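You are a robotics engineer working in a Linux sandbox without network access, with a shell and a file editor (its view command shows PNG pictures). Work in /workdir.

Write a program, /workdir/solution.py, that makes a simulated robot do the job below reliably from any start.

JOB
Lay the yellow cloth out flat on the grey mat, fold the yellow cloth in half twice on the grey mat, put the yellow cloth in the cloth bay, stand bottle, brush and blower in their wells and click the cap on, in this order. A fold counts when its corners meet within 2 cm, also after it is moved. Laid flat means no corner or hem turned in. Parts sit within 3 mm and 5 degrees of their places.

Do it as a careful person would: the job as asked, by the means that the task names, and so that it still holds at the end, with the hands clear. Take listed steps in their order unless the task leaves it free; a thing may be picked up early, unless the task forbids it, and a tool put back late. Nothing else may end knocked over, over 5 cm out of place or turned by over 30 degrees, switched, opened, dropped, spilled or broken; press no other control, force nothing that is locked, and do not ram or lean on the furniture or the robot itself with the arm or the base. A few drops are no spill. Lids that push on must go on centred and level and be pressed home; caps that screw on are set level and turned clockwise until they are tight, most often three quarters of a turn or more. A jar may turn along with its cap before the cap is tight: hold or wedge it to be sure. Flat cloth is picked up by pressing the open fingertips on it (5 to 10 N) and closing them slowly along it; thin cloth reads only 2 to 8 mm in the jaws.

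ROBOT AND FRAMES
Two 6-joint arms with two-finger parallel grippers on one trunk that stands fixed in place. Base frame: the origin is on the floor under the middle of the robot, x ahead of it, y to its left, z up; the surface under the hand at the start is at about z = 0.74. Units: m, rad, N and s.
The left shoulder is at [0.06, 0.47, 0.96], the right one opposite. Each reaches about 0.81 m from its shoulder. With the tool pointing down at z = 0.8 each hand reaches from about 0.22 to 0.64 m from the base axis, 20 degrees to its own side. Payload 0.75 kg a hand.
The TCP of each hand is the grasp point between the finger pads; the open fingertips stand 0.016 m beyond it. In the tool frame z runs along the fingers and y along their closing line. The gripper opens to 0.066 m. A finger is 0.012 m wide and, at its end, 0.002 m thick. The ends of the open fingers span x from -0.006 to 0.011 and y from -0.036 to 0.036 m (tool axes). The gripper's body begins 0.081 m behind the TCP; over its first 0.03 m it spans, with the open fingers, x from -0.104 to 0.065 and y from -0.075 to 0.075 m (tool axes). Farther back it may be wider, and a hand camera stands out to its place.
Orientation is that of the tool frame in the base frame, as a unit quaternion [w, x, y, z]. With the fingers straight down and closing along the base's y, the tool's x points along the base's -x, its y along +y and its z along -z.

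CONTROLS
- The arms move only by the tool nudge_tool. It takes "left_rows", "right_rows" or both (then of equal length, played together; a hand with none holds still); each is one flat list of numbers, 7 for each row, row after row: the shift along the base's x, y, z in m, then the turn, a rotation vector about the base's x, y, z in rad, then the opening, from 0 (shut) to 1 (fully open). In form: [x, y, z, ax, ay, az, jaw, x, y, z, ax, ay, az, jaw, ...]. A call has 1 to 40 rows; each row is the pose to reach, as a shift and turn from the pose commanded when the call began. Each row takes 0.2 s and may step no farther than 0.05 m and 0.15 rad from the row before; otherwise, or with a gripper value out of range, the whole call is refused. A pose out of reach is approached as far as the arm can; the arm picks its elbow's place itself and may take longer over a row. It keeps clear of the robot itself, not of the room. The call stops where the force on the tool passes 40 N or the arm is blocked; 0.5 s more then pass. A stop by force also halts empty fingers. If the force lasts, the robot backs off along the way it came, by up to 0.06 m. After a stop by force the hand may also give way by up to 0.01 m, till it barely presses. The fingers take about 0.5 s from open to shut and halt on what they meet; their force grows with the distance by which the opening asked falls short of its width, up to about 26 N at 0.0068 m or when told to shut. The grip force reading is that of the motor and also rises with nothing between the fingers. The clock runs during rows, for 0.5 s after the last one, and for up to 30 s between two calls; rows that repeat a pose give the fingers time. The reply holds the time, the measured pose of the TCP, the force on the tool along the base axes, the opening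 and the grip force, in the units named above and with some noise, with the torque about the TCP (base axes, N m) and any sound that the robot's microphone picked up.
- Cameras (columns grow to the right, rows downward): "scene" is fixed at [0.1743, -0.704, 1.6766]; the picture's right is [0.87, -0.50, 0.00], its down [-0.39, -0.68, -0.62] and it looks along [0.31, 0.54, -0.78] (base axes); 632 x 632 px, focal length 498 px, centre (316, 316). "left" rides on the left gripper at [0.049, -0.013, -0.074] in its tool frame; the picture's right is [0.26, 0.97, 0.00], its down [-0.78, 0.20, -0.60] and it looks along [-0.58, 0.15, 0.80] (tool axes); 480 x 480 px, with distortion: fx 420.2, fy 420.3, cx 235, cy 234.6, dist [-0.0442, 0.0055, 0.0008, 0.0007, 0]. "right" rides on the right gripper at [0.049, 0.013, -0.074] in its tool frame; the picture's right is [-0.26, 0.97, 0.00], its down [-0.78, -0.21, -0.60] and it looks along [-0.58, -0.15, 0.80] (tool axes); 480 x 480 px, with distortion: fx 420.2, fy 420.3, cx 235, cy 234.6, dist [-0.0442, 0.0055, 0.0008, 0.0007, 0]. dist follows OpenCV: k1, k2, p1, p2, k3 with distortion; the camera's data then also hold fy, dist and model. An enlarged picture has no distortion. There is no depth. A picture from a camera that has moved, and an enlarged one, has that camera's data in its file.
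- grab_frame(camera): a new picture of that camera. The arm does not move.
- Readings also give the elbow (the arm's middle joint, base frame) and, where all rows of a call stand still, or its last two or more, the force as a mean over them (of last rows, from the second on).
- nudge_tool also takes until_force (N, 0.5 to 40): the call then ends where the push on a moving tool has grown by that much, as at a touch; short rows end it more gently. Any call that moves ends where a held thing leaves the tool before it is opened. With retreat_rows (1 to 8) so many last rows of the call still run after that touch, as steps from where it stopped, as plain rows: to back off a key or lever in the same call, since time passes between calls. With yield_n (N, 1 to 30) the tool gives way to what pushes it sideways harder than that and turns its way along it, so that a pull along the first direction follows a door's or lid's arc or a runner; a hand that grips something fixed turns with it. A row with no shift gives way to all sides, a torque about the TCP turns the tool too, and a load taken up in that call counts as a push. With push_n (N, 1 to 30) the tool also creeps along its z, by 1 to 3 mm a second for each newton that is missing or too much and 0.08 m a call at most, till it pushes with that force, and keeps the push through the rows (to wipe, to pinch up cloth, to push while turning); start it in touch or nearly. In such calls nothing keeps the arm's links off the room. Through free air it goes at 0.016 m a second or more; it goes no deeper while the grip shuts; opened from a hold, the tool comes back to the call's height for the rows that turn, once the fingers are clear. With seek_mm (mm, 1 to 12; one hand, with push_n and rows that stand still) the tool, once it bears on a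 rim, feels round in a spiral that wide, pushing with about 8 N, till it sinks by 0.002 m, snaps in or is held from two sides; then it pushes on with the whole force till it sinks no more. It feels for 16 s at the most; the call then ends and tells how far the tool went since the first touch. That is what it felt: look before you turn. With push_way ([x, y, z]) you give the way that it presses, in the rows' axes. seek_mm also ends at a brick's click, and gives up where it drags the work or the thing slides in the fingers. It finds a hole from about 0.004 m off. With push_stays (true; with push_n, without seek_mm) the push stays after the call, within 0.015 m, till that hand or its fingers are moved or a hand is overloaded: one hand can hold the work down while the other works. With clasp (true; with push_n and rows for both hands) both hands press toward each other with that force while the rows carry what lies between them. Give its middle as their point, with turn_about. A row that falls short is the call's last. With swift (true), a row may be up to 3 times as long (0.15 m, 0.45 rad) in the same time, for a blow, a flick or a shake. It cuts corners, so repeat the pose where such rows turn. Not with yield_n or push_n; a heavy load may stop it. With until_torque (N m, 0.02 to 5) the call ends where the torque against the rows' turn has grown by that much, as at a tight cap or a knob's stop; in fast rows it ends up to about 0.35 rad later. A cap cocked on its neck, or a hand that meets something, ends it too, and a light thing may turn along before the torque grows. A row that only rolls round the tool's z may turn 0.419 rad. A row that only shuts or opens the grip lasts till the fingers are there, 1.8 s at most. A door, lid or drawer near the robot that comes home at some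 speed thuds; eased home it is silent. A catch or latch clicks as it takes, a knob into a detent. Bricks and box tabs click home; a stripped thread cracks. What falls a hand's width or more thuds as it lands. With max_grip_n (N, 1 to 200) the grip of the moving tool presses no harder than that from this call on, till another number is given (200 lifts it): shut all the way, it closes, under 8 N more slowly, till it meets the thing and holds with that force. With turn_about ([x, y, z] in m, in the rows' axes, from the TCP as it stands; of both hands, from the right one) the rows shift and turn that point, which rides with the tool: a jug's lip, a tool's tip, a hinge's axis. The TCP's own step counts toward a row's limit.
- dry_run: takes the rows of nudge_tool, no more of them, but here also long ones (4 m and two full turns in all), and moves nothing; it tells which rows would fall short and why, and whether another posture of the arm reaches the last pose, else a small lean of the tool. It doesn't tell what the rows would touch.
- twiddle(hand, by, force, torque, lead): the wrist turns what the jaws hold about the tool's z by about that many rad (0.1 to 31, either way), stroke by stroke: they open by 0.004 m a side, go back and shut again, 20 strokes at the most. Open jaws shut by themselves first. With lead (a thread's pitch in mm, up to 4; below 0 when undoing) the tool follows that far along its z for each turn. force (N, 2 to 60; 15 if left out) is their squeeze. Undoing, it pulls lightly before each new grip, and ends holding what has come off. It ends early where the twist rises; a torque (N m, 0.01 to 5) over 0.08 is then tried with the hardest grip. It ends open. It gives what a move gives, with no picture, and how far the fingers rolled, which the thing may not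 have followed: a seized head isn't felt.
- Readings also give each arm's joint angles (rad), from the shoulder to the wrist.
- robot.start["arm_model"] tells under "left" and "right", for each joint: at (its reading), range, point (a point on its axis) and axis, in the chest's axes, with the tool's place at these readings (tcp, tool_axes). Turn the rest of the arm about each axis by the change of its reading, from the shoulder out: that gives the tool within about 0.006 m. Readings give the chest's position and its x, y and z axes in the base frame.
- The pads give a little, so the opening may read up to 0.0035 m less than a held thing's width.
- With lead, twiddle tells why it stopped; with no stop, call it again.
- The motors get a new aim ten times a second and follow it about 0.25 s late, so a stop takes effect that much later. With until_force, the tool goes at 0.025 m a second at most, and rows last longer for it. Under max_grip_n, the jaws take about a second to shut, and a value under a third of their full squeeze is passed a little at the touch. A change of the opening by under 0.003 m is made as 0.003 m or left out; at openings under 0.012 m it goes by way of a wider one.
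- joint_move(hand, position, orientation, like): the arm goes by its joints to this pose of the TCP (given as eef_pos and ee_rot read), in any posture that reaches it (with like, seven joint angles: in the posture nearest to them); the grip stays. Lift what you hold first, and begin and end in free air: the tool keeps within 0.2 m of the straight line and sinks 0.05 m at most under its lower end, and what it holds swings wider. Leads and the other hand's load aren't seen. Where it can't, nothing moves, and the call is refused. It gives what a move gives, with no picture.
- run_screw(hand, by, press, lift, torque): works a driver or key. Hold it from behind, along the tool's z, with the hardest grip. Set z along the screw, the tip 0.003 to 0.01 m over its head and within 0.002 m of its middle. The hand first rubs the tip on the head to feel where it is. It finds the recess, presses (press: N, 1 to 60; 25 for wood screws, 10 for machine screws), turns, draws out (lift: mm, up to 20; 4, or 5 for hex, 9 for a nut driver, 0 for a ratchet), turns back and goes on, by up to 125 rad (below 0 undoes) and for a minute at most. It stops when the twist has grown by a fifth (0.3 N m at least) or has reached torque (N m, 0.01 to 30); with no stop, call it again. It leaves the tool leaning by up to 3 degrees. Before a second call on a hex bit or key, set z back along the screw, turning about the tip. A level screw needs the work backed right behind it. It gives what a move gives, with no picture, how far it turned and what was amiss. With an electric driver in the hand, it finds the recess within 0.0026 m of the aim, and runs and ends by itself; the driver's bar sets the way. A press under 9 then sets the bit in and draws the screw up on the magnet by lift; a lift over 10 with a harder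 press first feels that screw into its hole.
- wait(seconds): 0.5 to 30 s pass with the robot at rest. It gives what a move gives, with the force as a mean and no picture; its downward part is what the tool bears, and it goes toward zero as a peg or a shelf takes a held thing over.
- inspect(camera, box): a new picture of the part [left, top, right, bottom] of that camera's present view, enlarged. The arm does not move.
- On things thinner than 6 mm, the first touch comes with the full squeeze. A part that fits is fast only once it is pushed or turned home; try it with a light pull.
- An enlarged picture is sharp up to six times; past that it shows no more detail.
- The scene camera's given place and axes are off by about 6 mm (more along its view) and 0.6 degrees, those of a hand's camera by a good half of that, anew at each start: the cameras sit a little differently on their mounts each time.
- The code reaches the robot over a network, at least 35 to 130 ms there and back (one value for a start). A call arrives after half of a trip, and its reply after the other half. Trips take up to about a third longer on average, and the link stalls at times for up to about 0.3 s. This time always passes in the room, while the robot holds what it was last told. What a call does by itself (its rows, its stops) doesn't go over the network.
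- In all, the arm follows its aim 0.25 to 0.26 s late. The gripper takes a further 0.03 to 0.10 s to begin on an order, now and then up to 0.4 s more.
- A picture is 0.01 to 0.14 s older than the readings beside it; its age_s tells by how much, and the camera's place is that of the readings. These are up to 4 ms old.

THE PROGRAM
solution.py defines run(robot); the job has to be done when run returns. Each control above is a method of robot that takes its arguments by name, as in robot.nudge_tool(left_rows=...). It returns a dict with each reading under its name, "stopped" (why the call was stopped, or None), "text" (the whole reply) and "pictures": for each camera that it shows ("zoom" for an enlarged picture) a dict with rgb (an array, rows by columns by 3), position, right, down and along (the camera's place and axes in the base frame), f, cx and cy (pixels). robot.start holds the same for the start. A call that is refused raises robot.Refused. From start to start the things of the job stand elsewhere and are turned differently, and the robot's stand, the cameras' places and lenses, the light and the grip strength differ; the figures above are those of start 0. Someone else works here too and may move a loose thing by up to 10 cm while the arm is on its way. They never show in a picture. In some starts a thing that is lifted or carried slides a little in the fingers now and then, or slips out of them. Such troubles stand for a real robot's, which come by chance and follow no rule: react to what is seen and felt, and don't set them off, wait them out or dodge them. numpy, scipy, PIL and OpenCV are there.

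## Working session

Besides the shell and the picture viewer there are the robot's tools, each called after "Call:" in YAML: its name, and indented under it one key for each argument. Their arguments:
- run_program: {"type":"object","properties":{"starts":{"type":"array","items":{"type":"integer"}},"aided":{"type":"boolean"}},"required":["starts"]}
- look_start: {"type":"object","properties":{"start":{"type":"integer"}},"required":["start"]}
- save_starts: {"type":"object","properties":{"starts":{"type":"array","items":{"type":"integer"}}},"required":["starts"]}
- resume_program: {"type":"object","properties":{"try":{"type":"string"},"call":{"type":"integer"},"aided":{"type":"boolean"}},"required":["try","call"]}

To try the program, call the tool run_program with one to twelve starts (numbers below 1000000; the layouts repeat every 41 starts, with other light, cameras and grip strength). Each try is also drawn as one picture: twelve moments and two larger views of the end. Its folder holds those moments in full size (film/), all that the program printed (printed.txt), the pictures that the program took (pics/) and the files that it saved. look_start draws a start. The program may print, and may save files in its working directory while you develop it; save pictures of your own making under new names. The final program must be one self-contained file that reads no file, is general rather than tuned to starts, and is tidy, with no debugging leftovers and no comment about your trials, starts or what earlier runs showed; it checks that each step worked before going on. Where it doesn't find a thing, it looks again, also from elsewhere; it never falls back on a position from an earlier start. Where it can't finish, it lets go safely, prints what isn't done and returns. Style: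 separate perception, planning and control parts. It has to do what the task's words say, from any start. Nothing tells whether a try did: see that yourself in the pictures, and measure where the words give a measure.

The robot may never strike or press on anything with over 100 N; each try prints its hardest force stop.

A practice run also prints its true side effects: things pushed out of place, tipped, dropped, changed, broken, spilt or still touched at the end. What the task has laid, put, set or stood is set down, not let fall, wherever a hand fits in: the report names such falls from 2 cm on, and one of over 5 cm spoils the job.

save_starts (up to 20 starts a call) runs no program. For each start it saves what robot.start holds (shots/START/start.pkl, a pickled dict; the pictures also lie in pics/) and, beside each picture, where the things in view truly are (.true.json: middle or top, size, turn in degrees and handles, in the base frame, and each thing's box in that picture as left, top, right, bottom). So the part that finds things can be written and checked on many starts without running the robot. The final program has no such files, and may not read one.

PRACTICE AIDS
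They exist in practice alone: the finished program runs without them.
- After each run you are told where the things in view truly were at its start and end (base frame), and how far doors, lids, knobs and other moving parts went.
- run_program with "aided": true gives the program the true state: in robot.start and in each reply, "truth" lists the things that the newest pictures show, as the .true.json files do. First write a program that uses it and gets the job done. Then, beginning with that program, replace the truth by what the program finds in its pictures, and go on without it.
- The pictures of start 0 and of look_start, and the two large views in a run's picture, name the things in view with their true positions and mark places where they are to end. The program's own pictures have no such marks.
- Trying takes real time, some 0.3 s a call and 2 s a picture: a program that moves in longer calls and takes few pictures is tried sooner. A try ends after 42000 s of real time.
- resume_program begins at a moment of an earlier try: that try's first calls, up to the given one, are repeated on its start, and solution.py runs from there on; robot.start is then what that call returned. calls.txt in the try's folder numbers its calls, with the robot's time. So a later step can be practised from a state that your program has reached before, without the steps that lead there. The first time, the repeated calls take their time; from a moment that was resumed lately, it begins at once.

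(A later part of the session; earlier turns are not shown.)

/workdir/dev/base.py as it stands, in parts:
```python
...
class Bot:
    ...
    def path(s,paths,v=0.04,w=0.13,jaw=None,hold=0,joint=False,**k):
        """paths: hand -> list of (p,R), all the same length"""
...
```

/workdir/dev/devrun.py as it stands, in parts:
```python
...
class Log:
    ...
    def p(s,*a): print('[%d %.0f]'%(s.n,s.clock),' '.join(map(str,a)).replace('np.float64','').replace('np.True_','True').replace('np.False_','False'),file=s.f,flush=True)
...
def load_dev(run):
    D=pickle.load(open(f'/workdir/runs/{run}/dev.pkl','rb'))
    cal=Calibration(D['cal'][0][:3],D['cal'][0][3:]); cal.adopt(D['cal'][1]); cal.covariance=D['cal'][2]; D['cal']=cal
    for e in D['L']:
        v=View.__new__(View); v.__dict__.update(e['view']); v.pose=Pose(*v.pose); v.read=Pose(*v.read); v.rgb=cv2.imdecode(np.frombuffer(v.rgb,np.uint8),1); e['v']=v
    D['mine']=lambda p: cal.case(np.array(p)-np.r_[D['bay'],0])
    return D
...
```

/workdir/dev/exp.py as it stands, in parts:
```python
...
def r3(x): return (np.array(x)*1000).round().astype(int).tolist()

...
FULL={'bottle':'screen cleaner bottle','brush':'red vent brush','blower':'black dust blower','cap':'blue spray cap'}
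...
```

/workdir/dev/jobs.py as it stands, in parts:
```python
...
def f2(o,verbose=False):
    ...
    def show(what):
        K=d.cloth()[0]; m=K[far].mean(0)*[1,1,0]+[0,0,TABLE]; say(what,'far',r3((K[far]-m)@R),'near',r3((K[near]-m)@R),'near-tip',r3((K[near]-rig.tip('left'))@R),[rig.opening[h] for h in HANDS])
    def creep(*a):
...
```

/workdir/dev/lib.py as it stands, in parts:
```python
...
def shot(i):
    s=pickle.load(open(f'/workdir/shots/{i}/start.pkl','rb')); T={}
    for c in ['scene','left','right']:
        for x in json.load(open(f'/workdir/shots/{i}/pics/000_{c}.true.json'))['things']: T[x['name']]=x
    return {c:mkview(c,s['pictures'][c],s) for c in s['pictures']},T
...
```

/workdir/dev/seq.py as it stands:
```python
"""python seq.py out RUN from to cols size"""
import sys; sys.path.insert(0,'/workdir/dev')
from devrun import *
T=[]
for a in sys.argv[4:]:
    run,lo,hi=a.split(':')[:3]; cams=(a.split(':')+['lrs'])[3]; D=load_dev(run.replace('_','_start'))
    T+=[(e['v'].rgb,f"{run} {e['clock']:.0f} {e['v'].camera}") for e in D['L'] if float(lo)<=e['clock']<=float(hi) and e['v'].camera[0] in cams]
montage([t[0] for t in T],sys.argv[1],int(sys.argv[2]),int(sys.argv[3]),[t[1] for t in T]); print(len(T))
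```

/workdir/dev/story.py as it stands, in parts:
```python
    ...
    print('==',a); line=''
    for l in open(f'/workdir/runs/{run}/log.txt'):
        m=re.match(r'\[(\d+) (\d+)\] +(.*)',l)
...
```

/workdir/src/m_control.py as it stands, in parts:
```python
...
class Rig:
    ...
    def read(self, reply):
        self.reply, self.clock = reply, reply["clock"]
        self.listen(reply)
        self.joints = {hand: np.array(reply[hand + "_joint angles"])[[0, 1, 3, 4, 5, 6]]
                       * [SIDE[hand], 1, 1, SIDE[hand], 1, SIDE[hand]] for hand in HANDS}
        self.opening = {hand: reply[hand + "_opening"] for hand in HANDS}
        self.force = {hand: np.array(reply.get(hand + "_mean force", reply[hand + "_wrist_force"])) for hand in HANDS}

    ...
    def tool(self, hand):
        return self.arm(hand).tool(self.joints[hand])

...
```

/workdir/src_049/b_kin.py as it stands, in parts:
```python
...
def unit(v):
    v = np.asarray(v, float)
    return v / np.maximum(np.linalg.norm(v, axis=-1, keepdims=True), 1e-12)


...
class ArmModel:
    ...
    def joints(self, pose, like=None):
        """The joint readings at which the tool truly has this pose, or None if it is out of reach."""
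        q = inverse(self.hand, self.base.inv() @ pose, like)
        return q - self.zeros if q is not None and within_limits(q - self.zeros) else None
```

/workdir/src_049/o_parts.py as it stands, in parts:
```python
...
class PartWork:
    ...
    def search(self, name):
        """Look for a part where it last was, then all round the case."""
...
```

```bash
cd /workdir; sed -n 1,140p src/c_calib.py; cat dev/mock.py
```

```text
# ======================================================================================================
# Perception: pictures and calibration
# ======================================================================================================
# Colours as (log R/G, log B/G, log G); only differences between them are used, so light and cast drop out.
COLOURS = {"table": (-0.24, 0.19, 0.0), "mat": (-0.055, 0.025, -0.33), "board": (-0.43, -0.17, -0.2),
           "board side": (-0.05, -0.2, -0.6), "case": (-0.2, 0.35, -0.75), "block": (-0.045, 0.045, 0.0),
           "block side": (-0.045, 0.045, -0.45), "well": (-0.07, 0.08, -0.95)}
COLOUR_SPREAD = np.array([0.09, 0.09, 0.42])


def sample(image, pixels, outside=9.0):
    pixels = np.asarray(pixels, np.float32)
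    flat = pixels.reshape(-1, 2)
    width = 4096
    padded = np.zeros((-(-max(len(flat), 1) // width) * width, 2), np.float32)
    padded[:len(flat)] = flat
    values = cv2.remap(image, padded.reshape(-1, width, 2), None, cv2.INTER_LINEAR,
                       borderMode=cv2.BORDER_CONSTANT, borderValue=(outside,) * 4)
    return values.reshape((-1,) + image.shape[2:])[:len(flat)].reshape(pixels.shape[:-1] + image.shape[2:])


def fill(image, polygon, value):
    cv2.fillPoly(image, [np.round(np.clip(polygon, -3000, 3000) * 16).astype(np.int32)], value, shift=4)


class View:
    """A picture with its camera. `pose` is the camera's true pose as far as it is known."""

    def __init__(self, camera, picture, joints, opening):
        self.camera, self.rgb, self.joints, self.opening = camera, picture["rgb"], joints, opening
        axes = np.column_stack([picture["right"], picture["down"], picture["along"]])
        self.read = Pose(picture["position"], Rotation.from_matrix(axes).as_matrix())
        self.pose = self.read
        self.focal = np.array([picture["f"], picture.get("fy", picture["f"])], float)
        self.centre = np.array([picture["cx"], picture["cy"]], float)
        self.dist = np.array(picture.get("dist", np.zeros(5)), float)
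        self.size = np.array(self.rgb.shape[1::-1])

    def colours(self, blur=0.7):
        logs = np.log(cv2.GaussianBlur(self.rgb.astype(np.float32), (0, 0), blur) + 4)
        return np.dstack([logs[..., 0] - logs[..., 1], logs[..., 2] - logs[..., 1], logs[..., 1]])

    def project(self, points, pose=None):
        pose = pose or self.pose
        local = (np.asarray(points) - pose.p) @ pose.r
        xy = np.clip(local[..., :2] / np.maximum(local[..., 2:], 1e-3), -2, 2)
        x, y, k = xy[..., 0], xy[..., 1], self.dist
        r2 = x * x + y * y
        gain = 1 + r2 * (k[0] + r2 * (k[1] + r2 * k[4]))
        return self.centre + self.focal * np.stack([x * gain + 2 * k[2] * x * y + k[3] * (r2 + 2 * x * x),
                                                    y * gain + k[2] * (r2 + 2 * y * y) + 2 * k[3] * x * y], -1)

    def rays(self, pixels):
        pixels = np.asarray(pixels, float)
        matrix = np.array([[self.focal[0], 0, self.centre[0]], [0, self.focal[1], self.centre[1]], [0, 0, 1]])
        xy = cv2.undistortPoints(pixels.reshape(-1, 1, 2), matrix, self.dist).reshape(pixels.shape)
        return unit(at_height(xy, 1.0) @ self.pose.r.T)

    def on_plane(self, pixels, z):
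        rays = self.rays(pixels)
        return self.pose.p + rays * ((z - self.pose.p[2]) / np.minimum(rays[..., 2], -1e-3))[..., None]

    def shows(self, points, margin=0):
        pixels = self.project(points)
        ahead = (np.asarray(points) - self.pose.p) @ self.pose.r[:, 2] > 0.03
        return ahead & np.all((pixels >= margin) & (pixels <= self.size - 1 - margin), -1)

    def edge_normals(self, points, tangents, pose=None):
        pixels = self.project(points, pose)
        along = unit(self.project(points + 1e-3 * unit(tangents), pose) - pixels)
        return pixels, np.column_stack([-along[:, 1], along[:, 0]])

    def sharpen(self, pixels, normals):
        """Move edge pixels along their normals to the middle of the colour step."""
        steps = np.arange(-2.5, 2.6, 0.25)
        image = cv2.GaussianBlur(self.rgb.astype(np.float32), (0, 0), 0.6)
        lines = sample(image, pixels[:, None] + steps[:, None] * normals[:, None])
        change = lines[:, -3:].mean(1) - lines[:, :3].mean(1)
        slope = np.maximum(((lines[:, 2:] - lines[:, :-2]) * change[:, None]).sum(-1), 0) ** 2 + 1e-6
        return pixels + normals * np.clip(slope @ steps[1:-1] / slope.sum(1), -1, 1)[:, None]


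def rectangle(box, z):
    x0, x1, y0, y1 = box
    return np.array([[x0, y0, z], [x1, y0, z], [x1, y1, z], [x0, y1, z]])


def circle(x, y, radius, z, n=24):
    angles = np.linspace(0, 2 * np.pi, n, endpoint=False)
    return np.column_stack([x + radius * np.cos(angles), y + radius * np.sin(angles), np.full(n, z)])


def outline_points(polygon, step):
    """Points along a closed polygon, and its direction at each."""
    points, tangents = [], []
    for a, b in zip(polygon, np.roll(polygon, -1, 0)):
        n = max(1, int(norm(b - a) / step))
        points.append(a + (np.arange(n)[:, None] + 0.5) / n * (b - a))
        tangents.append(np.tile(b - a, (n, 1)))
    return np.vstack(points), np.vstack(tangents)


def fixture_faces(name, eye):
    """The faces of the mat or of the case on its board that are seen from `eye`, back to front."""
    if name == "mat":
        return [(rectangle((-MAT_HALF, MAT_HALF) * 2, TABLE + 0.0005), "mat")]
    faces = []
    for box, foot, top, colour, side in ((BOARD_BOX, TABLE, BOARD_TOP, "board", "board side"),
                                         (CASE_BOX, BOARD_TOP, CASE_TOP, "case", "case")):
        rim = rectangle(box, top)
        for a, b in zip(rim, np.roll(rim, -1, 0)):
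            if np.cross(b - a, UP) @ (eye - a) > 0:
                faces.append((np.array([a, b, at_height(b, foot), at_height(a, foot)]), side))
        faces.append((rim, colour))
    block = rectangle(BLOCK_BOX, CASE_TOP)
    if eye[0] < BLOCK_BOX[0]:
        faces.append((np.vstack([block[[0, 3]], at_height(block[[3, 0]], BAY_FLOOR)]), "block side"))
    faces.append((block, "block"))
    return faces + [(circle(*well, CASE_TOP), "well") for well in WELLS.values()]


def fixture_edges(view, pose, fixtures, gap):
    """The fixtures' edges as a camera at `pose` should see them: points, directions, colour steps, weights, owners."""
    border = 120
    faces = [(frame(polygon), colour, owner) for owner, (name, frame) in enumerate(fixtures.items())
             for polygon, colour in fixture_faces(name, frame.inv()(pose.p))]
    labels = np.zeros(view.size[::-1] + 2 * border, np.uint8)
    for index, (polygon, _, _) in enumerate(faces):
        bent = np.vstack([np.linspace(a, b, 6) for a, b in zip(polygon, np.roll(polygon, -1, 0))])
        fill(labels, view.project(bent, pose) + border, index + 1)
    colours = np.array([COLOURS["table"]] + [COLOURS[colour] for _, colour, _ in faces])
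    found = []
    for index, (polygon, colour, owner) in enumerate(faces):
        if colour in ("case", "block side"):
            continue
        points, tangents = outline_points(polygon, 0.006 if colour in ("block", "well") else 0.01)
        pixels, normals = view.edge_normals(points, tangents, pose)
        keep = ((points - pose.p) @ pose.r[:, 2] > 0.05) & np.all((pixels > -110) & (pixels < view.size + 110), 1)
        sides = [labels[tuple(np.round(pixels[keep] + border + s * gap * normals[keep]).astype(int).T[::-1])]
                 for s in (1, -1)]
"""kinematic stand-in for the robot: python mock.py START [file]"""
import sys,os,runpy; from copy import deepcopy; sys.path.insert(0,'/workdir/dev')
from lib import *
class Mock:
    class Refused(Exception): pass
    def __init__(s,seed):
        s.start=pickle.load(open(f'/workdir/shots/{seed}/start.pkl','rb')); V,s.T=shot(seed)
        s.start['truth']=list(s.T.values()); s.r={k:v for k,v in s.start.items() if k!='pictures'}
        s.q=rd_joints(s.start); s.held={}; s.t=0; s.n=0
        for h in HANDS: s.r[h+'_opening']=.066
    def reply(s,pics=None):
        r=dict(s.r); r['clock']=s.t; r['stopped']=None; r['pictures']=pics or {}; r['truth']=deepcopy(list(s.T.values())); s.n+=1
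        for h in HANDS:
            q=s.q[h]*[SIDE[h],1,1,SIDE[h],1,SIDE[h]]; r[h+'_joint angles']=list(np.insert(q,2,0))
        return r
    def nudge_tool(s,**k):
        n=0
        for h in HANDS:
            if h+'_rows' not in k: continue
            rows=np.array(k[h+'_rows']).reshape(-1,7); assert 1<=len(rows)<=40; assert n in (0,len(rows)); n=len(rows)
            P0=forward(h,s.q[h]); last=P0
            for row in rows:
                P=Pose(P0.p+row[:3],rot_exp(row[3:6])@P0.r); g=last.gap(P); assert g[0]<=.0505 and g[1]<=.151,('row too long',g); last=P
                q=inverse(h,P,s.q[h])
                if q is not None: s.q[h]=q
                else: print('mock: out of reach',h,P.p)
            C=s.T['yellow cloth']['own_corners']; tip=forward(h,s.q[h])(TIP)
            if rows[-1,6]<.02 and h not in s.held: s.held[h]=int(norm(np.array(C)-tip).argmin())
            if rows[-1,6]>.1: s.held.pop(h,None)
            if h in s.held: C[s.held[h]]=list(tip)
            s.r[h+'_opening']=max(.066*rows[-1,6],.003)
        s.t+=n*.2+.5
        return s.reply()
    def wait(s,seconds): s.t+=seconds; return s.reply()
    def grab_frame(s,camera):
        p=dict(s.start['pictures'][camera]); 
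        if camera!='scene':
            P=forward(camera,s.q[camera])@CAMERA_MOUNT[camera]; p.update(position=P.p,right=P.r[:,0],down=P.r[:,1],along=P.r[:,2],rgb=p['rgb']*0+90)
            v=View(camera,p,s.q,None)
            if getattr(s,"rig",None): v.pose=s.rig.calibration.camera_pose(v)
            img=np.ascontiguousarray(p['rgb']); C=np.array(s.poly if getattr(s,'poly',None) is not None else s.T['yellow cloth']['own_corners']); C=at_height(C,TABLE); C=C[np.argsort([bearing(c-C.mean(0)) for c in C])]
            pts=np.vstack([np.linspace(a,b,12) for a,b in zip(C,np.roll(C,-1,0))]); fill(img,v.project(pts),(200,170,30)); p['rgb']=img
        return s.reply({camera:p})
    def inspect(s,camera,box): return Mock.grab_frame(s,camera)
if __name__=='__main__':
    import traceback
    for seed in sys.argv[1].split(','):
        d=f'/tmp/mock_start{seed}'; os.makedirs(d,exist_ok=True); os.chdir(d); m=Mock(int(seed)); os.environ['MOCK']='1'
        print('== start',seed)
        try: runpy.run_path(sys.argv[2] if len(sys.argv)>2 else '/workdir/solution.py')['run'](m)
        except Exception: print([(f.filename.split("/")[-1],f.lineno) for f in traceback.extract_tb(sys.exc_info()[2])[1:]],repr(sys.exc_info()[1]))
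        print('sim',round(m.t),'calls',m.n)
```

```bash
cd /workdir/dev; python seq.py /tmp/a.png 4 400 051_29:396:430; for r in 19 20 24 26 29 30 31 32 34; do echo $r; grep "down far\|left out\|\] out far" ../runs/051_start$r/log.txt | sed 's/near-tip/nt/' | cut -c1-150; done
```

```text
14
19
[222 392] down far [[2, 5, 1], [-2, -5, 3]] near [[-4, -9, 30], [-13, -2, 27]] nt [[16, 9, 17], [7, 16, 14]] [0.0026, 0.0022]
[228 398] left out far [[1, 5, 1], [-1, -5, 3]] near [[0, 2, 17], [-4, 3, 14]] nt [[57, -11, -35], [53, -10, -38]] [0.0659, 0.0022]
[236 407] out far [[0, 5, 1], [0, -5, 3]] near [[-2, 3, 15], [-4, 4, 11]] nt [[54, -2, -45], [52, -1, -49]] [0.0, 0.0163]
20
[257 443] down far [[1, 3, 6], [-1, -3, 10]] near [[-10, -21, 32], [-18, -11, 34]] nt [[12, 9, 19], [4, 19, 21]] [0.0025, 0.0018]
[263 450] left out far [[1, 3, 5], [-1, -3, 5]] near [[-3, -2, 16], [-5, 2, 12]] nt [[42, -1, -35], [40, 3, -39]] [0.066, 0.0018]
[272 459] out far [[0, 3, 4], [0, -3, 4]] near [[2, -5, 12], [0, -2, 9]] nt [[43, 2, -35], [41, 5, -38]] [0.0, 0.0166]
24
[203 343] down far [[1, 7, 1], [-1, -7, 10]] near [[-11, -7, 36], [-19, -4, 17]] nt [[13, -1, 23], [5, 3, 4]] [0.0028, 0.002]
[209 349] left out far [[0, 6, 1], [0, -6, 10]] near [[8, 5, 15], [-8, 1, 9]] nt [[68, -18, -38], [52, -23, -44]] [0.0656, 0.0018]
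[217 358] out far [[0, 6, 1], [0, -6, 10]] near [[8, 6, 13], [-7, 1, 8]] nt [[63, -10, -33], [48, -15, -38]] [0.0, 0.0168]
26
[289 457] down far [[-1, 0, 7], [1, 0, 9]] near [[-10, -29, 34], [1, -16, 27]] nt [[8, 0, 19], [19, 12, 12]] [0.0026, 0.0021]
[295 463] left out far [[0, 0, 4], [0, 0, 5]] near [[5, -20, 19], [10, -17, 5]] nt [[58, -17, -31], [63, -14, -45]] [0.066, 0.0021]
[304 472] out far [[-1, 0, 4], [1, 0, 5]] near [[8, -21, 18], [13, -19, 4]] nt [[58, -15, -27], [63, -13, -41]] [0.0, 0.0163]
29
[239 402] down far [[-1, 2, 1], [1, -2, 2]] near [[-9, -6, 26], [-18, 0, 28]] nt [[12, 11, 14], [3, 17, 16]] [0.0026, 0.002]
[245 407] left out far [[-2, 2, 1], [2, -2, 4]] near [[31, -39, 6], [32, -37, 2]] nt [[57, -19, -45], [58, -17, -49]] [0.066, 0.002]
[254 417] out far [[-1, 2, 1], [1, -2, 4]] near [[32, -44, 5], [33, -43, 1]] nt [[57, -20, -42], [58, -19, -46]] [0.0, 0.0172]
30
[294 494] down far [[-1, 1, 10], [1, -1, 10]] near [[-4, -2, 30], [-10, 4, 28]] nt [[18, 12, 16], [11, 18, 14]] [0.0027, 0.0022]
[300 500] left out far [[-1, 1, 7], [1, -1, 7]] near [[20, -10, 6], [9, -15, 6]] nt [[56, -5, -46], [45, -9, -46]] [0.0653, 0.0019]
[309 510] out far [[-1, 1, 7], [1, -1, 7]] near [[21, -14, 6], [10, -18, 6]] nt [[60, -11, -40], [49, -15, -40]] [0.0, 0.0162]
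31
[250 409] down far [[-1, 2, 8], [1, -2, 8]] near [[-6, -19, 32], [-12, -8, 28]] nt [[15, 1, 16], [9, 12, 12]] [0.0024, 0.0024]
[256 415] left out far [[-1, 1, 8], [1, -1, 8]] near [[10, -16, 7], [10, -21, 4]] nt [[49, -9, -45], [49, -14, -48]] [0.0659, 0.0024]
[265 425] out far [[-1, 1, 6], [1, -1, 7]] near [[14, -21, 7], [15, -28, 1]] nt [[55, -14, -37], [56, -21, -43]] [0.0, 0.0167]
32
[253 428] down far [[9, 6, 6], [-9, -6, 5]] near [[-7, -5, 27], [-14, 4, 37]] nt [[4, 9, 13], [-2, 18, 23]] [0.0029, 0.0022]
[259 434] left out far [[7, 8, 5], [-7, -8, 5]] near [[26, -13, 8], [31, -14, 6]] nt [[44, 3, -45], [49, 2, -47]] [0.066, 0.0022]
[268 443] out far [[7, 8, 5], [-7, -8, 5]] near [[32, -21, 7], [37, -22, 5]] nt [[48, 0, -38], [53, -1, -40]] [0.0, 0.0162]
34
[233 434] down far [[5, -3, 2], [-5, 3, 1]] near [[-5, -24, 20], [-1, 6, 29]] nt [[10, -10, 4], [14, 20, 13]] [0.002, 0.002]
[239 440] left out far [[5, -5, 1], [-5, 5, 1]] near [[13, -33, 14], [28, -12, 6]] nt [[41, -29, -38], [57, -8, -46]] [0.0656, 0.002]
[248 450] out far [[5, -5, 1], [-5, 5, 1]] near [[11, -33, 18], [29, -12, 5]] nt [[40, -26, -30], [58, -5, -43]] [0.0, 0.0167]
```

View /tmp/a.png

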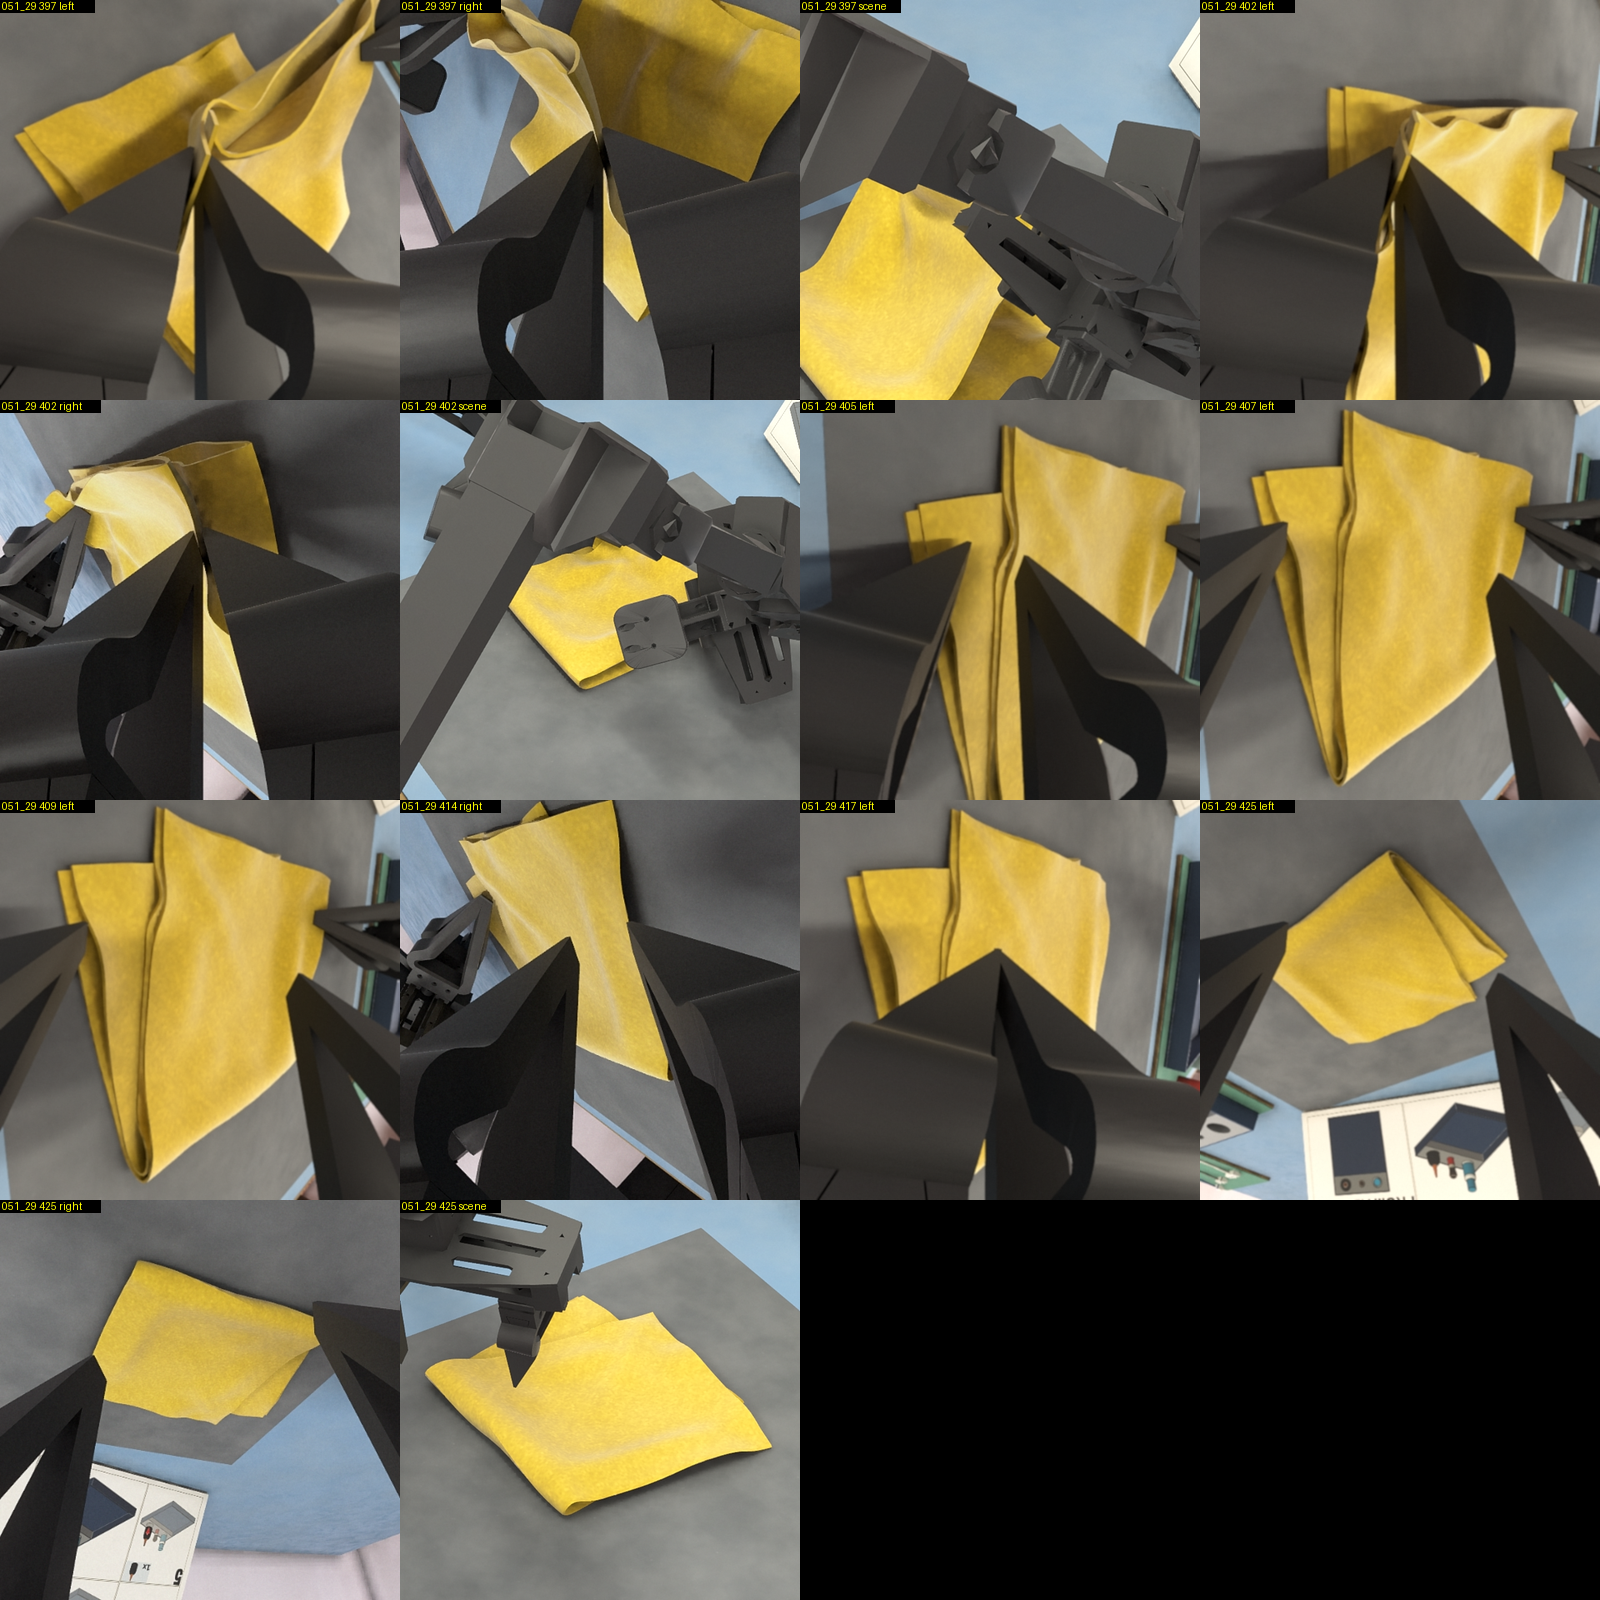

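```bash
cd /workdir/dev; cat > swing.py <<'E'
import sys,re; sys.path.insert(0,'/workdir/dev')
from devrun import *
for a in sys.argv[1:]:
    run=a.replace('_','_start'); D=load_dev(run); log=open(f'/workdir/runs/{run}/log.txt').read()
    m=re.search(r'\[(\d+) \d+\] down far',log)
    if not m: continue
    n=int(m[1]); v=[e['v'] for e in D['L'] if e['n']<=n][-1]
    late=[e for e in D['events'] if e['kind']=='late'][0]; K=late['corners']; across=unit(K[2]+K[3]-K[0]-K[1]); way=np.cross(across,UP); R=np.array([way,across,UP]).T
    out=[]
    def desc(v,h):
        T=D['cal'].arm[h].tool(v.joints[h]); x=T.r[:,0]@R; x=x*np.sign(x[0]); return '%s yaw %3.0f el %3.0f'%(h[0],np.degrees(np.arctan2(x[1],x[0])),np.degrees(np.arcsin(x[2]))),T(TIP)
    n0=int(re.findall(r'\[(\d+) \d+\] pinch edge',log)[0]); n1=int(re.findall(r'\[(\d+) \d+\] clamped: ',log)[0]); v1=[e['v'] for e in D['L'] if e['n']<=n1][-1]
    (l,pl),(r,pr)=desc(v,'left'),desc(v,'right')
    print(a,'clamp',desc(v1,'left')[0],'| down',l,r,'line',r3((pr-pl)@R),'|',re.search(r"'back': (\d+), 'tail': (\[.*?\])",log).groups(),re.search(r'left out far \[\[.*?\]\] near (\[\[.*?\]\])',log)[1])
E
python swing.py 051_19 051_20 051_24 051_26 051_29 051_30 051_31 051_32 051_34
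```

```text
051_19 clamp l yaw  -9 el  -0 | down l yaw  11 el  23 r yaw  -6 el  -0 line [-4, -117, 9] | ('12', '[-24, 19]') [[0, 2, 17], [-4, 3, 14]]
051_20 clamp l yaw  -9 el   0 | down l yaw   8 el  31 r yaw  -5 el   0 line [-5, -113, 8] | ('24', '[-24, 25]') [[-3, -2, 16], [-5, 2, 12]]
051_24 clamp l yaw  -9 el  -0 | down l yaw   7 el  27 r yaw  -6 el  -0 line [4, -126, 8] | ('24', '[-26, 19]') [[8, 5, 15], [-8, 1, 9]]
051_26 clamp l yaw  -8 el  -0 | down l yaw  13 el  27 r yaw  -6 el  -0 line [-7, -119, 5] | ('12', '[-25, 19]') [[5, -20, 19], [10, -17, 5]]
051_29 clamp l yaw  -9 el  -0 | down l yaw  13 el  27 r yaw  -6 el  -0 line [-1, -123, 10] | ('24', '[-24, 19]') [[31, -39, 6], [32, -37, 2]]
051_30 clamp l yaw  -9 el  -0 | down l yaw  11 el  23 r yaw  -5 el   0 line [0, -115, 8] | ('12', '[-24, 16]') [[20, -10, 6], [9, -15, 6]]
051_31 clamp l yaw  -9 el  -1 | down l yaw   9 el  31 r yaw  -5 el   0 line [-6, -115, 5] | ('12', '[-23, 20]') [[10, -16, 7], [10, -21, 4]]
051_32 clamp l yaw  -9 el  -0 | down l yaw   9 el  31 r yaw  -5 el  -0 line [4, -104, 8] | ('0', '[-24, 19]') [[26, -13, 8], [31, -14, 6]]
051_34 clamp l yaw  -9 el  -0 | down l yaw  11 el  23 r yaw  -6 el  -0 line [-4, -109, 3] | ('12', '[-24, 17]') [[13, -33, 14], [28, -12, 6]]
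```

```bash
cd /workdir; python dev/story.py 051_20; awk '{t=$2; if (NR>1) printf "%s %.1f %s %s %s %s %s %s | %s\n",$1,t-p,$3,$4,$5,$6,$7,$8,$NF; p=t}' runs/051_start20/trace.txt | sed -n '40,110p' | sed "s/_rows//g; s/[{}']//g" | cut -c1-70 | paste - - | column -t -s$'\t' | cut -c1-150
```

```text
== 051_20
 76: A0.22 pinch l0@25/6.2
 107: A0.24 pinch r0@21/2.3
 129: A0.27 pinch r0@21/2.3 l3@26/4.1 str 215 => lay FLIP
 174: A0.83 sk-2.9 z[2,14,10,1] sup0.44 q2.2 [12,22,50,17] {0:12,16:22,32:50,48:17,26:44,37:43} T[11,29,61,19] pinch l2@25/2.5 r1@22/2.5 => lay
 213: A0.87 sk-2.6 z[3,12,1,9] sup0.46 q-2.5 [17,1,18,34] {0:17,32:18,48:34,39:40} T[13,10,19,29] => draw [30, 1]
 239: A0.99 sk-0.7 z[2,13,1,7] sup0.95 q-0.8 [3,1,6,3] {} T[2,7,7,1] => unskew -2.8
 259: A1.00 sk0.4 z[1,12,1,8] sup0.90 q0.5 [2,1,6,4] {} T[3,6,5,2] => draw [-22, -1]
 283: A1.00 sk-0.2 z[2,13,1,5] sup0.92 q-1.0 [5,3,4,3] {} T[5,10,4,4] => draw [32, -3]
 304: A1.01 sk0.0 z[2,10,1,6] sup0.86 q-0.5 [1,3,5,2] {} T[5,7,4,1] => unskew -2.6
 325: A1.01 sk0.9 z[1,10,1,5] sup0.89 q0.5 [1,1,4,1] {} T[3,6,4,3] pinch l3@142/2.3 r0@140/2.3
 387: A0.51 pinch l2@23/2.8 r2@115/3.2
 468: A0.26
 505: A0.23bash: column: command not found
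```

```bash
cd /workdir; awk '{t=$2; if (NR>1) printf "%s %.1f %s %s %s %s %s %s\n",$1,t-p,$3,$4,$5,$6,$7,$8; p=t}' runs/051_start20/trace.txt | sed -n '38,140p' | sed "s/_rows//g; s/[{}']//g; s/(l.*//; s/left: /L/; s/right: /R/; s/, / /g" | tr '\n' ';' | fold -w 200; echo; grep -n "pinch\|carried\|released\|stretched" runs/051_start20/log.txt | sed -n '6,24p' | cut -c1-60 | tr '\n' ';'
```

```text
62 1.2 R3 push_n: 6.0 push_way: [0,;63 7.3 R6 ;64 2.7 R10 ;65 2.6 L10 ;67 3.2 L10 ;69 1.7 L4 ;70 1.0 L2 ;71 1.2 L2 ;72 1.2 L3 push_n: 6.0 push_way: [0,;73 8.0 L6 ;74 2.7 R10 L10 ;75 2.6 L10 push_n: 3 
push_way: [0,;76 2.7 L10 push_n: 3 push_way: [0,;77 4.1 R17 L17 ;78 1.4 seconds: 0.8 ;80 4.6 R18 L18 ;81 1.8 R2 L2 ;82 1.9 R6 L6 ;83 3.2 L12 ;84 3.2 R13 ;87 3.7 L10 R10 ;90 1.9 L4 R4 ;91 1.0 L2 R2 ;92
 1.1 L2 R2 ;93 1.3 L3 R3 push_n: 6.0,;94 7.4 L6 R6 ;95 5.2 L22 R22 ;96 1.5 seconds: 0.8 ;98 5.4 L22 R22 ;99 3.9 L2 R2 ;100 1.8 L6 R6 ;101 2.7 L9 R9 ;104 2.7 L7 R7 ;107 5.0 L15 R15 ;108 1.6 L5 R5 ;109 
1.1 L2 R2 ;110 1.0 R2 ;111 1.1 L2 R2 ;112 1.2 L3 R3 push_n: 5.0,;113 1.5 L4 R4 push_n: 5.0,;114 0.8 L1 R1 push_n: 5.0,;115 0.8 L1 R1 push_n: 5.0,;116 1.7 L5 R5 ;117 3.4 L13 ;118 3.5 R14 ;121 2.9 L7 R7
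 ;124 5.2 L16 R16 ;125 1.5 L4 R4 ;126 1.0 L2 R2 ;127 1.1 L2 R2 ;128 1.3 L3 R3 push_n: 5.0,;129 0.8 L1 R1 push_n: 5.0,;130 0.9 L1 R1 push_n: 5.0,;131 1.6 L5 R5 ;132 4.0 L16 R16 ;135 2.8 R7 L7 ;138 4.6 
L13 R13 ;139 1.7 L5 R5 ;140 1.0 L2 R2 ;141 1.2 L2 R2 ;142 1.0 L2 R2 ;143 1.2 L3 R3 push_n: 5.0,;144 1.5 L4 R4 push_n: 5.0,;145 0.8 L1 R1 push_n: 5.0,;146 1.6 L5 R5 ;147 3.7 L14 ;148 2.6 R10 ;151 2.6 R
6 L6 ;154 5.1 L15 R15 ;155 1.6 L5 R5 ;156 1.0 L2 R2 ;157 1.1 R2 ;158 1.0 L2 R2 ;159 1.3 L3 R3 push_n: 5.0,;160 1.4 L4 R4 push_n: 5.0,;161 1.0 L1 R1 push_n: 5.0,;162 1.7 L5 R5 ;163 3.6 L14 R14 ;166 2.8
 R7 L7 ;169 5.3 L16 R16 ;170 1.8 L5 R5 ;171 1.1 L2 R2 ;172 1.0 L2 R2 ;173 1.2 L3 R3 push_n: 5.0,;174 0.8 L1 R1 push_n: 5.0,;175 1.0 L1 R1 push_n: 5.0,;176 1.6 L5 R5 ;177 4.0 L16 R16 ;180 2.9 L7 R7 ;18
3 6.6 L22 R22 ;184 1.5 L4 R4 ;185 1.0 L2 R2 ;186 1.0 L2 ;187 1.1 L2 R2 ;188 1.2 L3 R3 push_n: 6.0,;189 2.4 L6 R6 ;190 1.4 L4 R4 ;191 5.2 L22 R22 ;192 1.4 seconds: 0.8 ;194 4.0 L15 R15 ;195 1.3 L1 R1 ;
196 1.8 L6 R6 ;198 5.0 R20 L20 ;
16:[63 124] pinched {'r': (0, 21, [426, -38, 741], 0.0023)} ;17:[64 127] carried {'r': (0, 21, [419, -101, 802], 0.0023)};19:[68 132] pinch {'l': ([400, 25, 740], (-1.13), (0.3), (0.;20:[73 146] pinched {'r': (0, 21, [420, -102, 806], 0.0023),;21:[74 148] carried {'r': (0, 20, [453, -120, 840], 0.0023),;22:[76 154] stretched 215 {'r': (0, 20, [449, -115, 840], 0.;23:[77 158] carried {'r': (0, 20, [267, -175, 1057], 0.0023);25:[80 164] carried {'r': (0, 20, [583, -174, 765], 0.0023),;26:[82 167] released ([[643, -195, 754], [337, -159, 742], [;31:[89 178] pinch {'l': ([424, 122, 740], (-1.19), (0.0), (0;32:[94 190] pinched {'l': (2, 25, [425, 117, 742], 0.0025), ;33:[95 195] carried {'l': (2, 25, [617, 39, 1054], 0.0025), ;35:[98 202] carried {'l': (2, 25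, [307, 42, 749], 0.0025), ';36:[100 208] released ([[585, -242, 752], [286, -248, 743], ;67:[183 332] pinch {'l': ([444, 60, 740], (-1.55), (0.0), 0.;68:[189 340] pinched {'l': (3, 142, [447, 61, 743], 0.0023),;69:[191 346] carried {'l': (3, 146, [301, 50, 919], 0.0023),;71:[194 352] carried {'l': (2, 119, [299, -129, 760], 0.0023;72:[196 355] released ([[606, -15, 753], [610, -11, 746], [2;
```

```bash
cd /workdir/dev; cat > onmat.py <<'E'
import sys,re; sys.path.insert(0,'/workdir/dev')
from devrun import *
for a in sys.argv[1:]:
    run=a.replace('_','_start'); D=load_dev(run); cal=D['cal']; out=[]
    for e in D['events']:
        if e['kind']=='outline' and e['stage']=='spread' and e['area']>.96*CLOTH_SIDE**2:
            P=cal.mat.inv()(e['C'])[:,:2]; out.append(r3(np.r_[P.min(0),P.max(0)]))
    print(a,r3(cal.mat.p[:2]),*out)
E
python onmat.py 051_19 051_20 051_24 051_26 051_29 051_30 051_31 051_32 051_34 | sed 's/, /,/g'
```

```text
051_19 [483,-122] [-211,-126,106,181] [-178,-130,143,188] [-183,-129,138,194] [-189,-131,136,200]
051_20 [488,-116] [-201,-139,118,180] [-208,-143,121,190] [-229,-133,88,186] [-199,-131,119,188] [-203,-132,117,194]
051_24 [487,-68] [-175,-138,145,177] [-203,-153,111,165]
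051_26 [435,-169] [-210,-126,109,190] [-163,-123,153,194] [-172,-123,156,207] [-206,-137,118,190] [-160,-122,157,197] [-161,-119,161,212] [-207,-124,117,194] [-162,-127,154,192]
051_29 [486,-167] [-144,-109,177,206] [-144,-109,177,206] [-217,-122,107,203] [-190,-128,130,192] [-192,-119,126,199]
051_30 [486,-120] [-173,-129,140,188] [-208,-148,108,182] [-179,-129,140,189] [-185,-131,147,204] [-203,-132,113,187] [-182,-134,142,191]
051_31 [488,-169] [-211,-130,102,184] [-184,-123,132,192] [-184,-122,138,205] [-217,-130,102,185] [-187,-131,134,191]
051_32 [433,-69] [-207,-148,111,167] [-167,-158,147,165] [-171,-152,146,166]
051_34 [435,-68] [-195,-146,125,167]
```

```bash
cd /workdir/dev; grep -n "def camera_pose" -A12 ../src/c_calib.py; grep -n "^FULL" *.py; cat > way.py <<'E'
import sys; sys.path.insert(0,'/workdir/dev')
from exp import *
for s in range(41):
    V,T=shot(s); bay=np.array(T['cloth bay']['top']); mat=bay+[.012,.35,0]; out=[]
    for n in PROFILES:
        t=T.get(FULL[n])
        if not t: out.append(n+'?'); continue
        p=np.array(t['centre'])-mat
        if p[1]>-.31: out.append('%s%s %s'%(n,'^' if t['tilt']<30 else '_',r3(p[:2])))
    if out: print(s,r3(mat[:2]),*out)
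E
python way.py | sed 's/, /,/g'
```

```text
220:    def camera_pose(self, view):
221-        if view.camera == "scene":
222-            return nudged(view.read, self.errors[self.SLOTS["scene"]])
223-        arm = self.arm[view.camera]
224-        return arm.true_tool(view.joints[view.camera], view.read @ CAMERA_MOUNT[view.camera].inv()) @ arm.mount
225-
226-    def pose_jacobian(self, view, pose):
227-        """How the camera's pose and the fixtures' places follow from the errors."""
228-        jacobian = np.zeros((12, 48))
229-        jacobian[6:, self.FIXTURES] = np.eye(6)
230-        own = jacobian[:6, self.SLOTS[view.camera]]
231-        if view.camera == "scene":
232-            own[:] = np.eye(6)
exp.py:168:FULL={'bottle':'screen cleaner bottle','brush':'red vent brush','blower':'black dust blower','cap':'blue spray cap'}
pdata.py:3:FULL={'bottle':'screen cleaner bottle','brush':'red vent brush','blower':'black dust blower','cap':'blue spray cap'}
0 [485,-120] bottle_ [-149,-147] brush^ [-162,-278]
1 [485,-120] bottle_ [-110,-142]
2 [485,-120] bottle^ [-162,-223]
3 [485,-70] bottle^ [-167,-243]
4 [485,-120] bottle^ [-179,-256]
5 [485,-120] bottle_ [-197,-155] cap_ [-70,-201]
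6 [485,-70] bottle_ [-146,-148]
7 [485,-20] bottle^ [-178,-269]
8 [485,-120] bottle^ [-180,-224]
9 [435,-70] bottle_ [-127,-148]
10 [435,-70] bottle^ [-156,-255] cap^ [-161,-305]
11 [485,-120] bottle^ [-174,-252] cap?
12 [485,-120] cap_ [-213,-233]
13 [485,-120] bottle^ [-153,-230]
15 [485,-120] brush_ [-22,-177]
16 [435,-170] bottle^ [-156,-255] brush^ [-52,-210]
17 [485,-170] bottle_ [-185,-151] cap^ [-163,-272]
18 [485,-120] bottle^ [-179,-309] cap_ [-80,-204]
19 [485,-120] bottle^ [-183,-227]
20 [485,-120] bottle_ [-102,-145] cap^ [-177,-235]
21 [485,-120] bottle^ [-184,-305]
22 [485,-170] bottle^ [-162,-223] blower^ [-178,-299] cap_ [-106,-203]
23 [485,-120] bottle^ [-156,-255] cap_ [-204,-309]
24 [485,-70] cap^ [-146,-269]
25 [485,-120] bottle^ [-156,-255]
26 [435,-170] bottle^ [-156,-255]
27 [435,-170] bottle_ [-152,-156] brush^ [-143,-296] cap_ [-69,-196]
28 [435,-70] bottle^ [-148,-225] cap_ [-210,-303]
29 [485,-170] bottle_ [-129,-145] blower^ [-160,-280]
30 [485,-120] bottle_ [-89,-143] cap_ [-152,-191]
31 [485,-170] bottle^ [-177,-259]
32 [435,-70] bottle^ [-156,-255] cap^ [-187,-303]
33 [485,-120] bottle_ [-157,-148]
35 [485,-120] bottle^ [-156,-255]
36 [485,-120] bottle^ [-162,-237]
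37 [435,-170] bottle^ [-173,-273]
38 [435,-70] bottle^ [-153,-237]
39 [435,-170] bottle^ [-156,-255]
40 [435,-170] bottle_ [-179,-152] cap^ [-173,-307]
```

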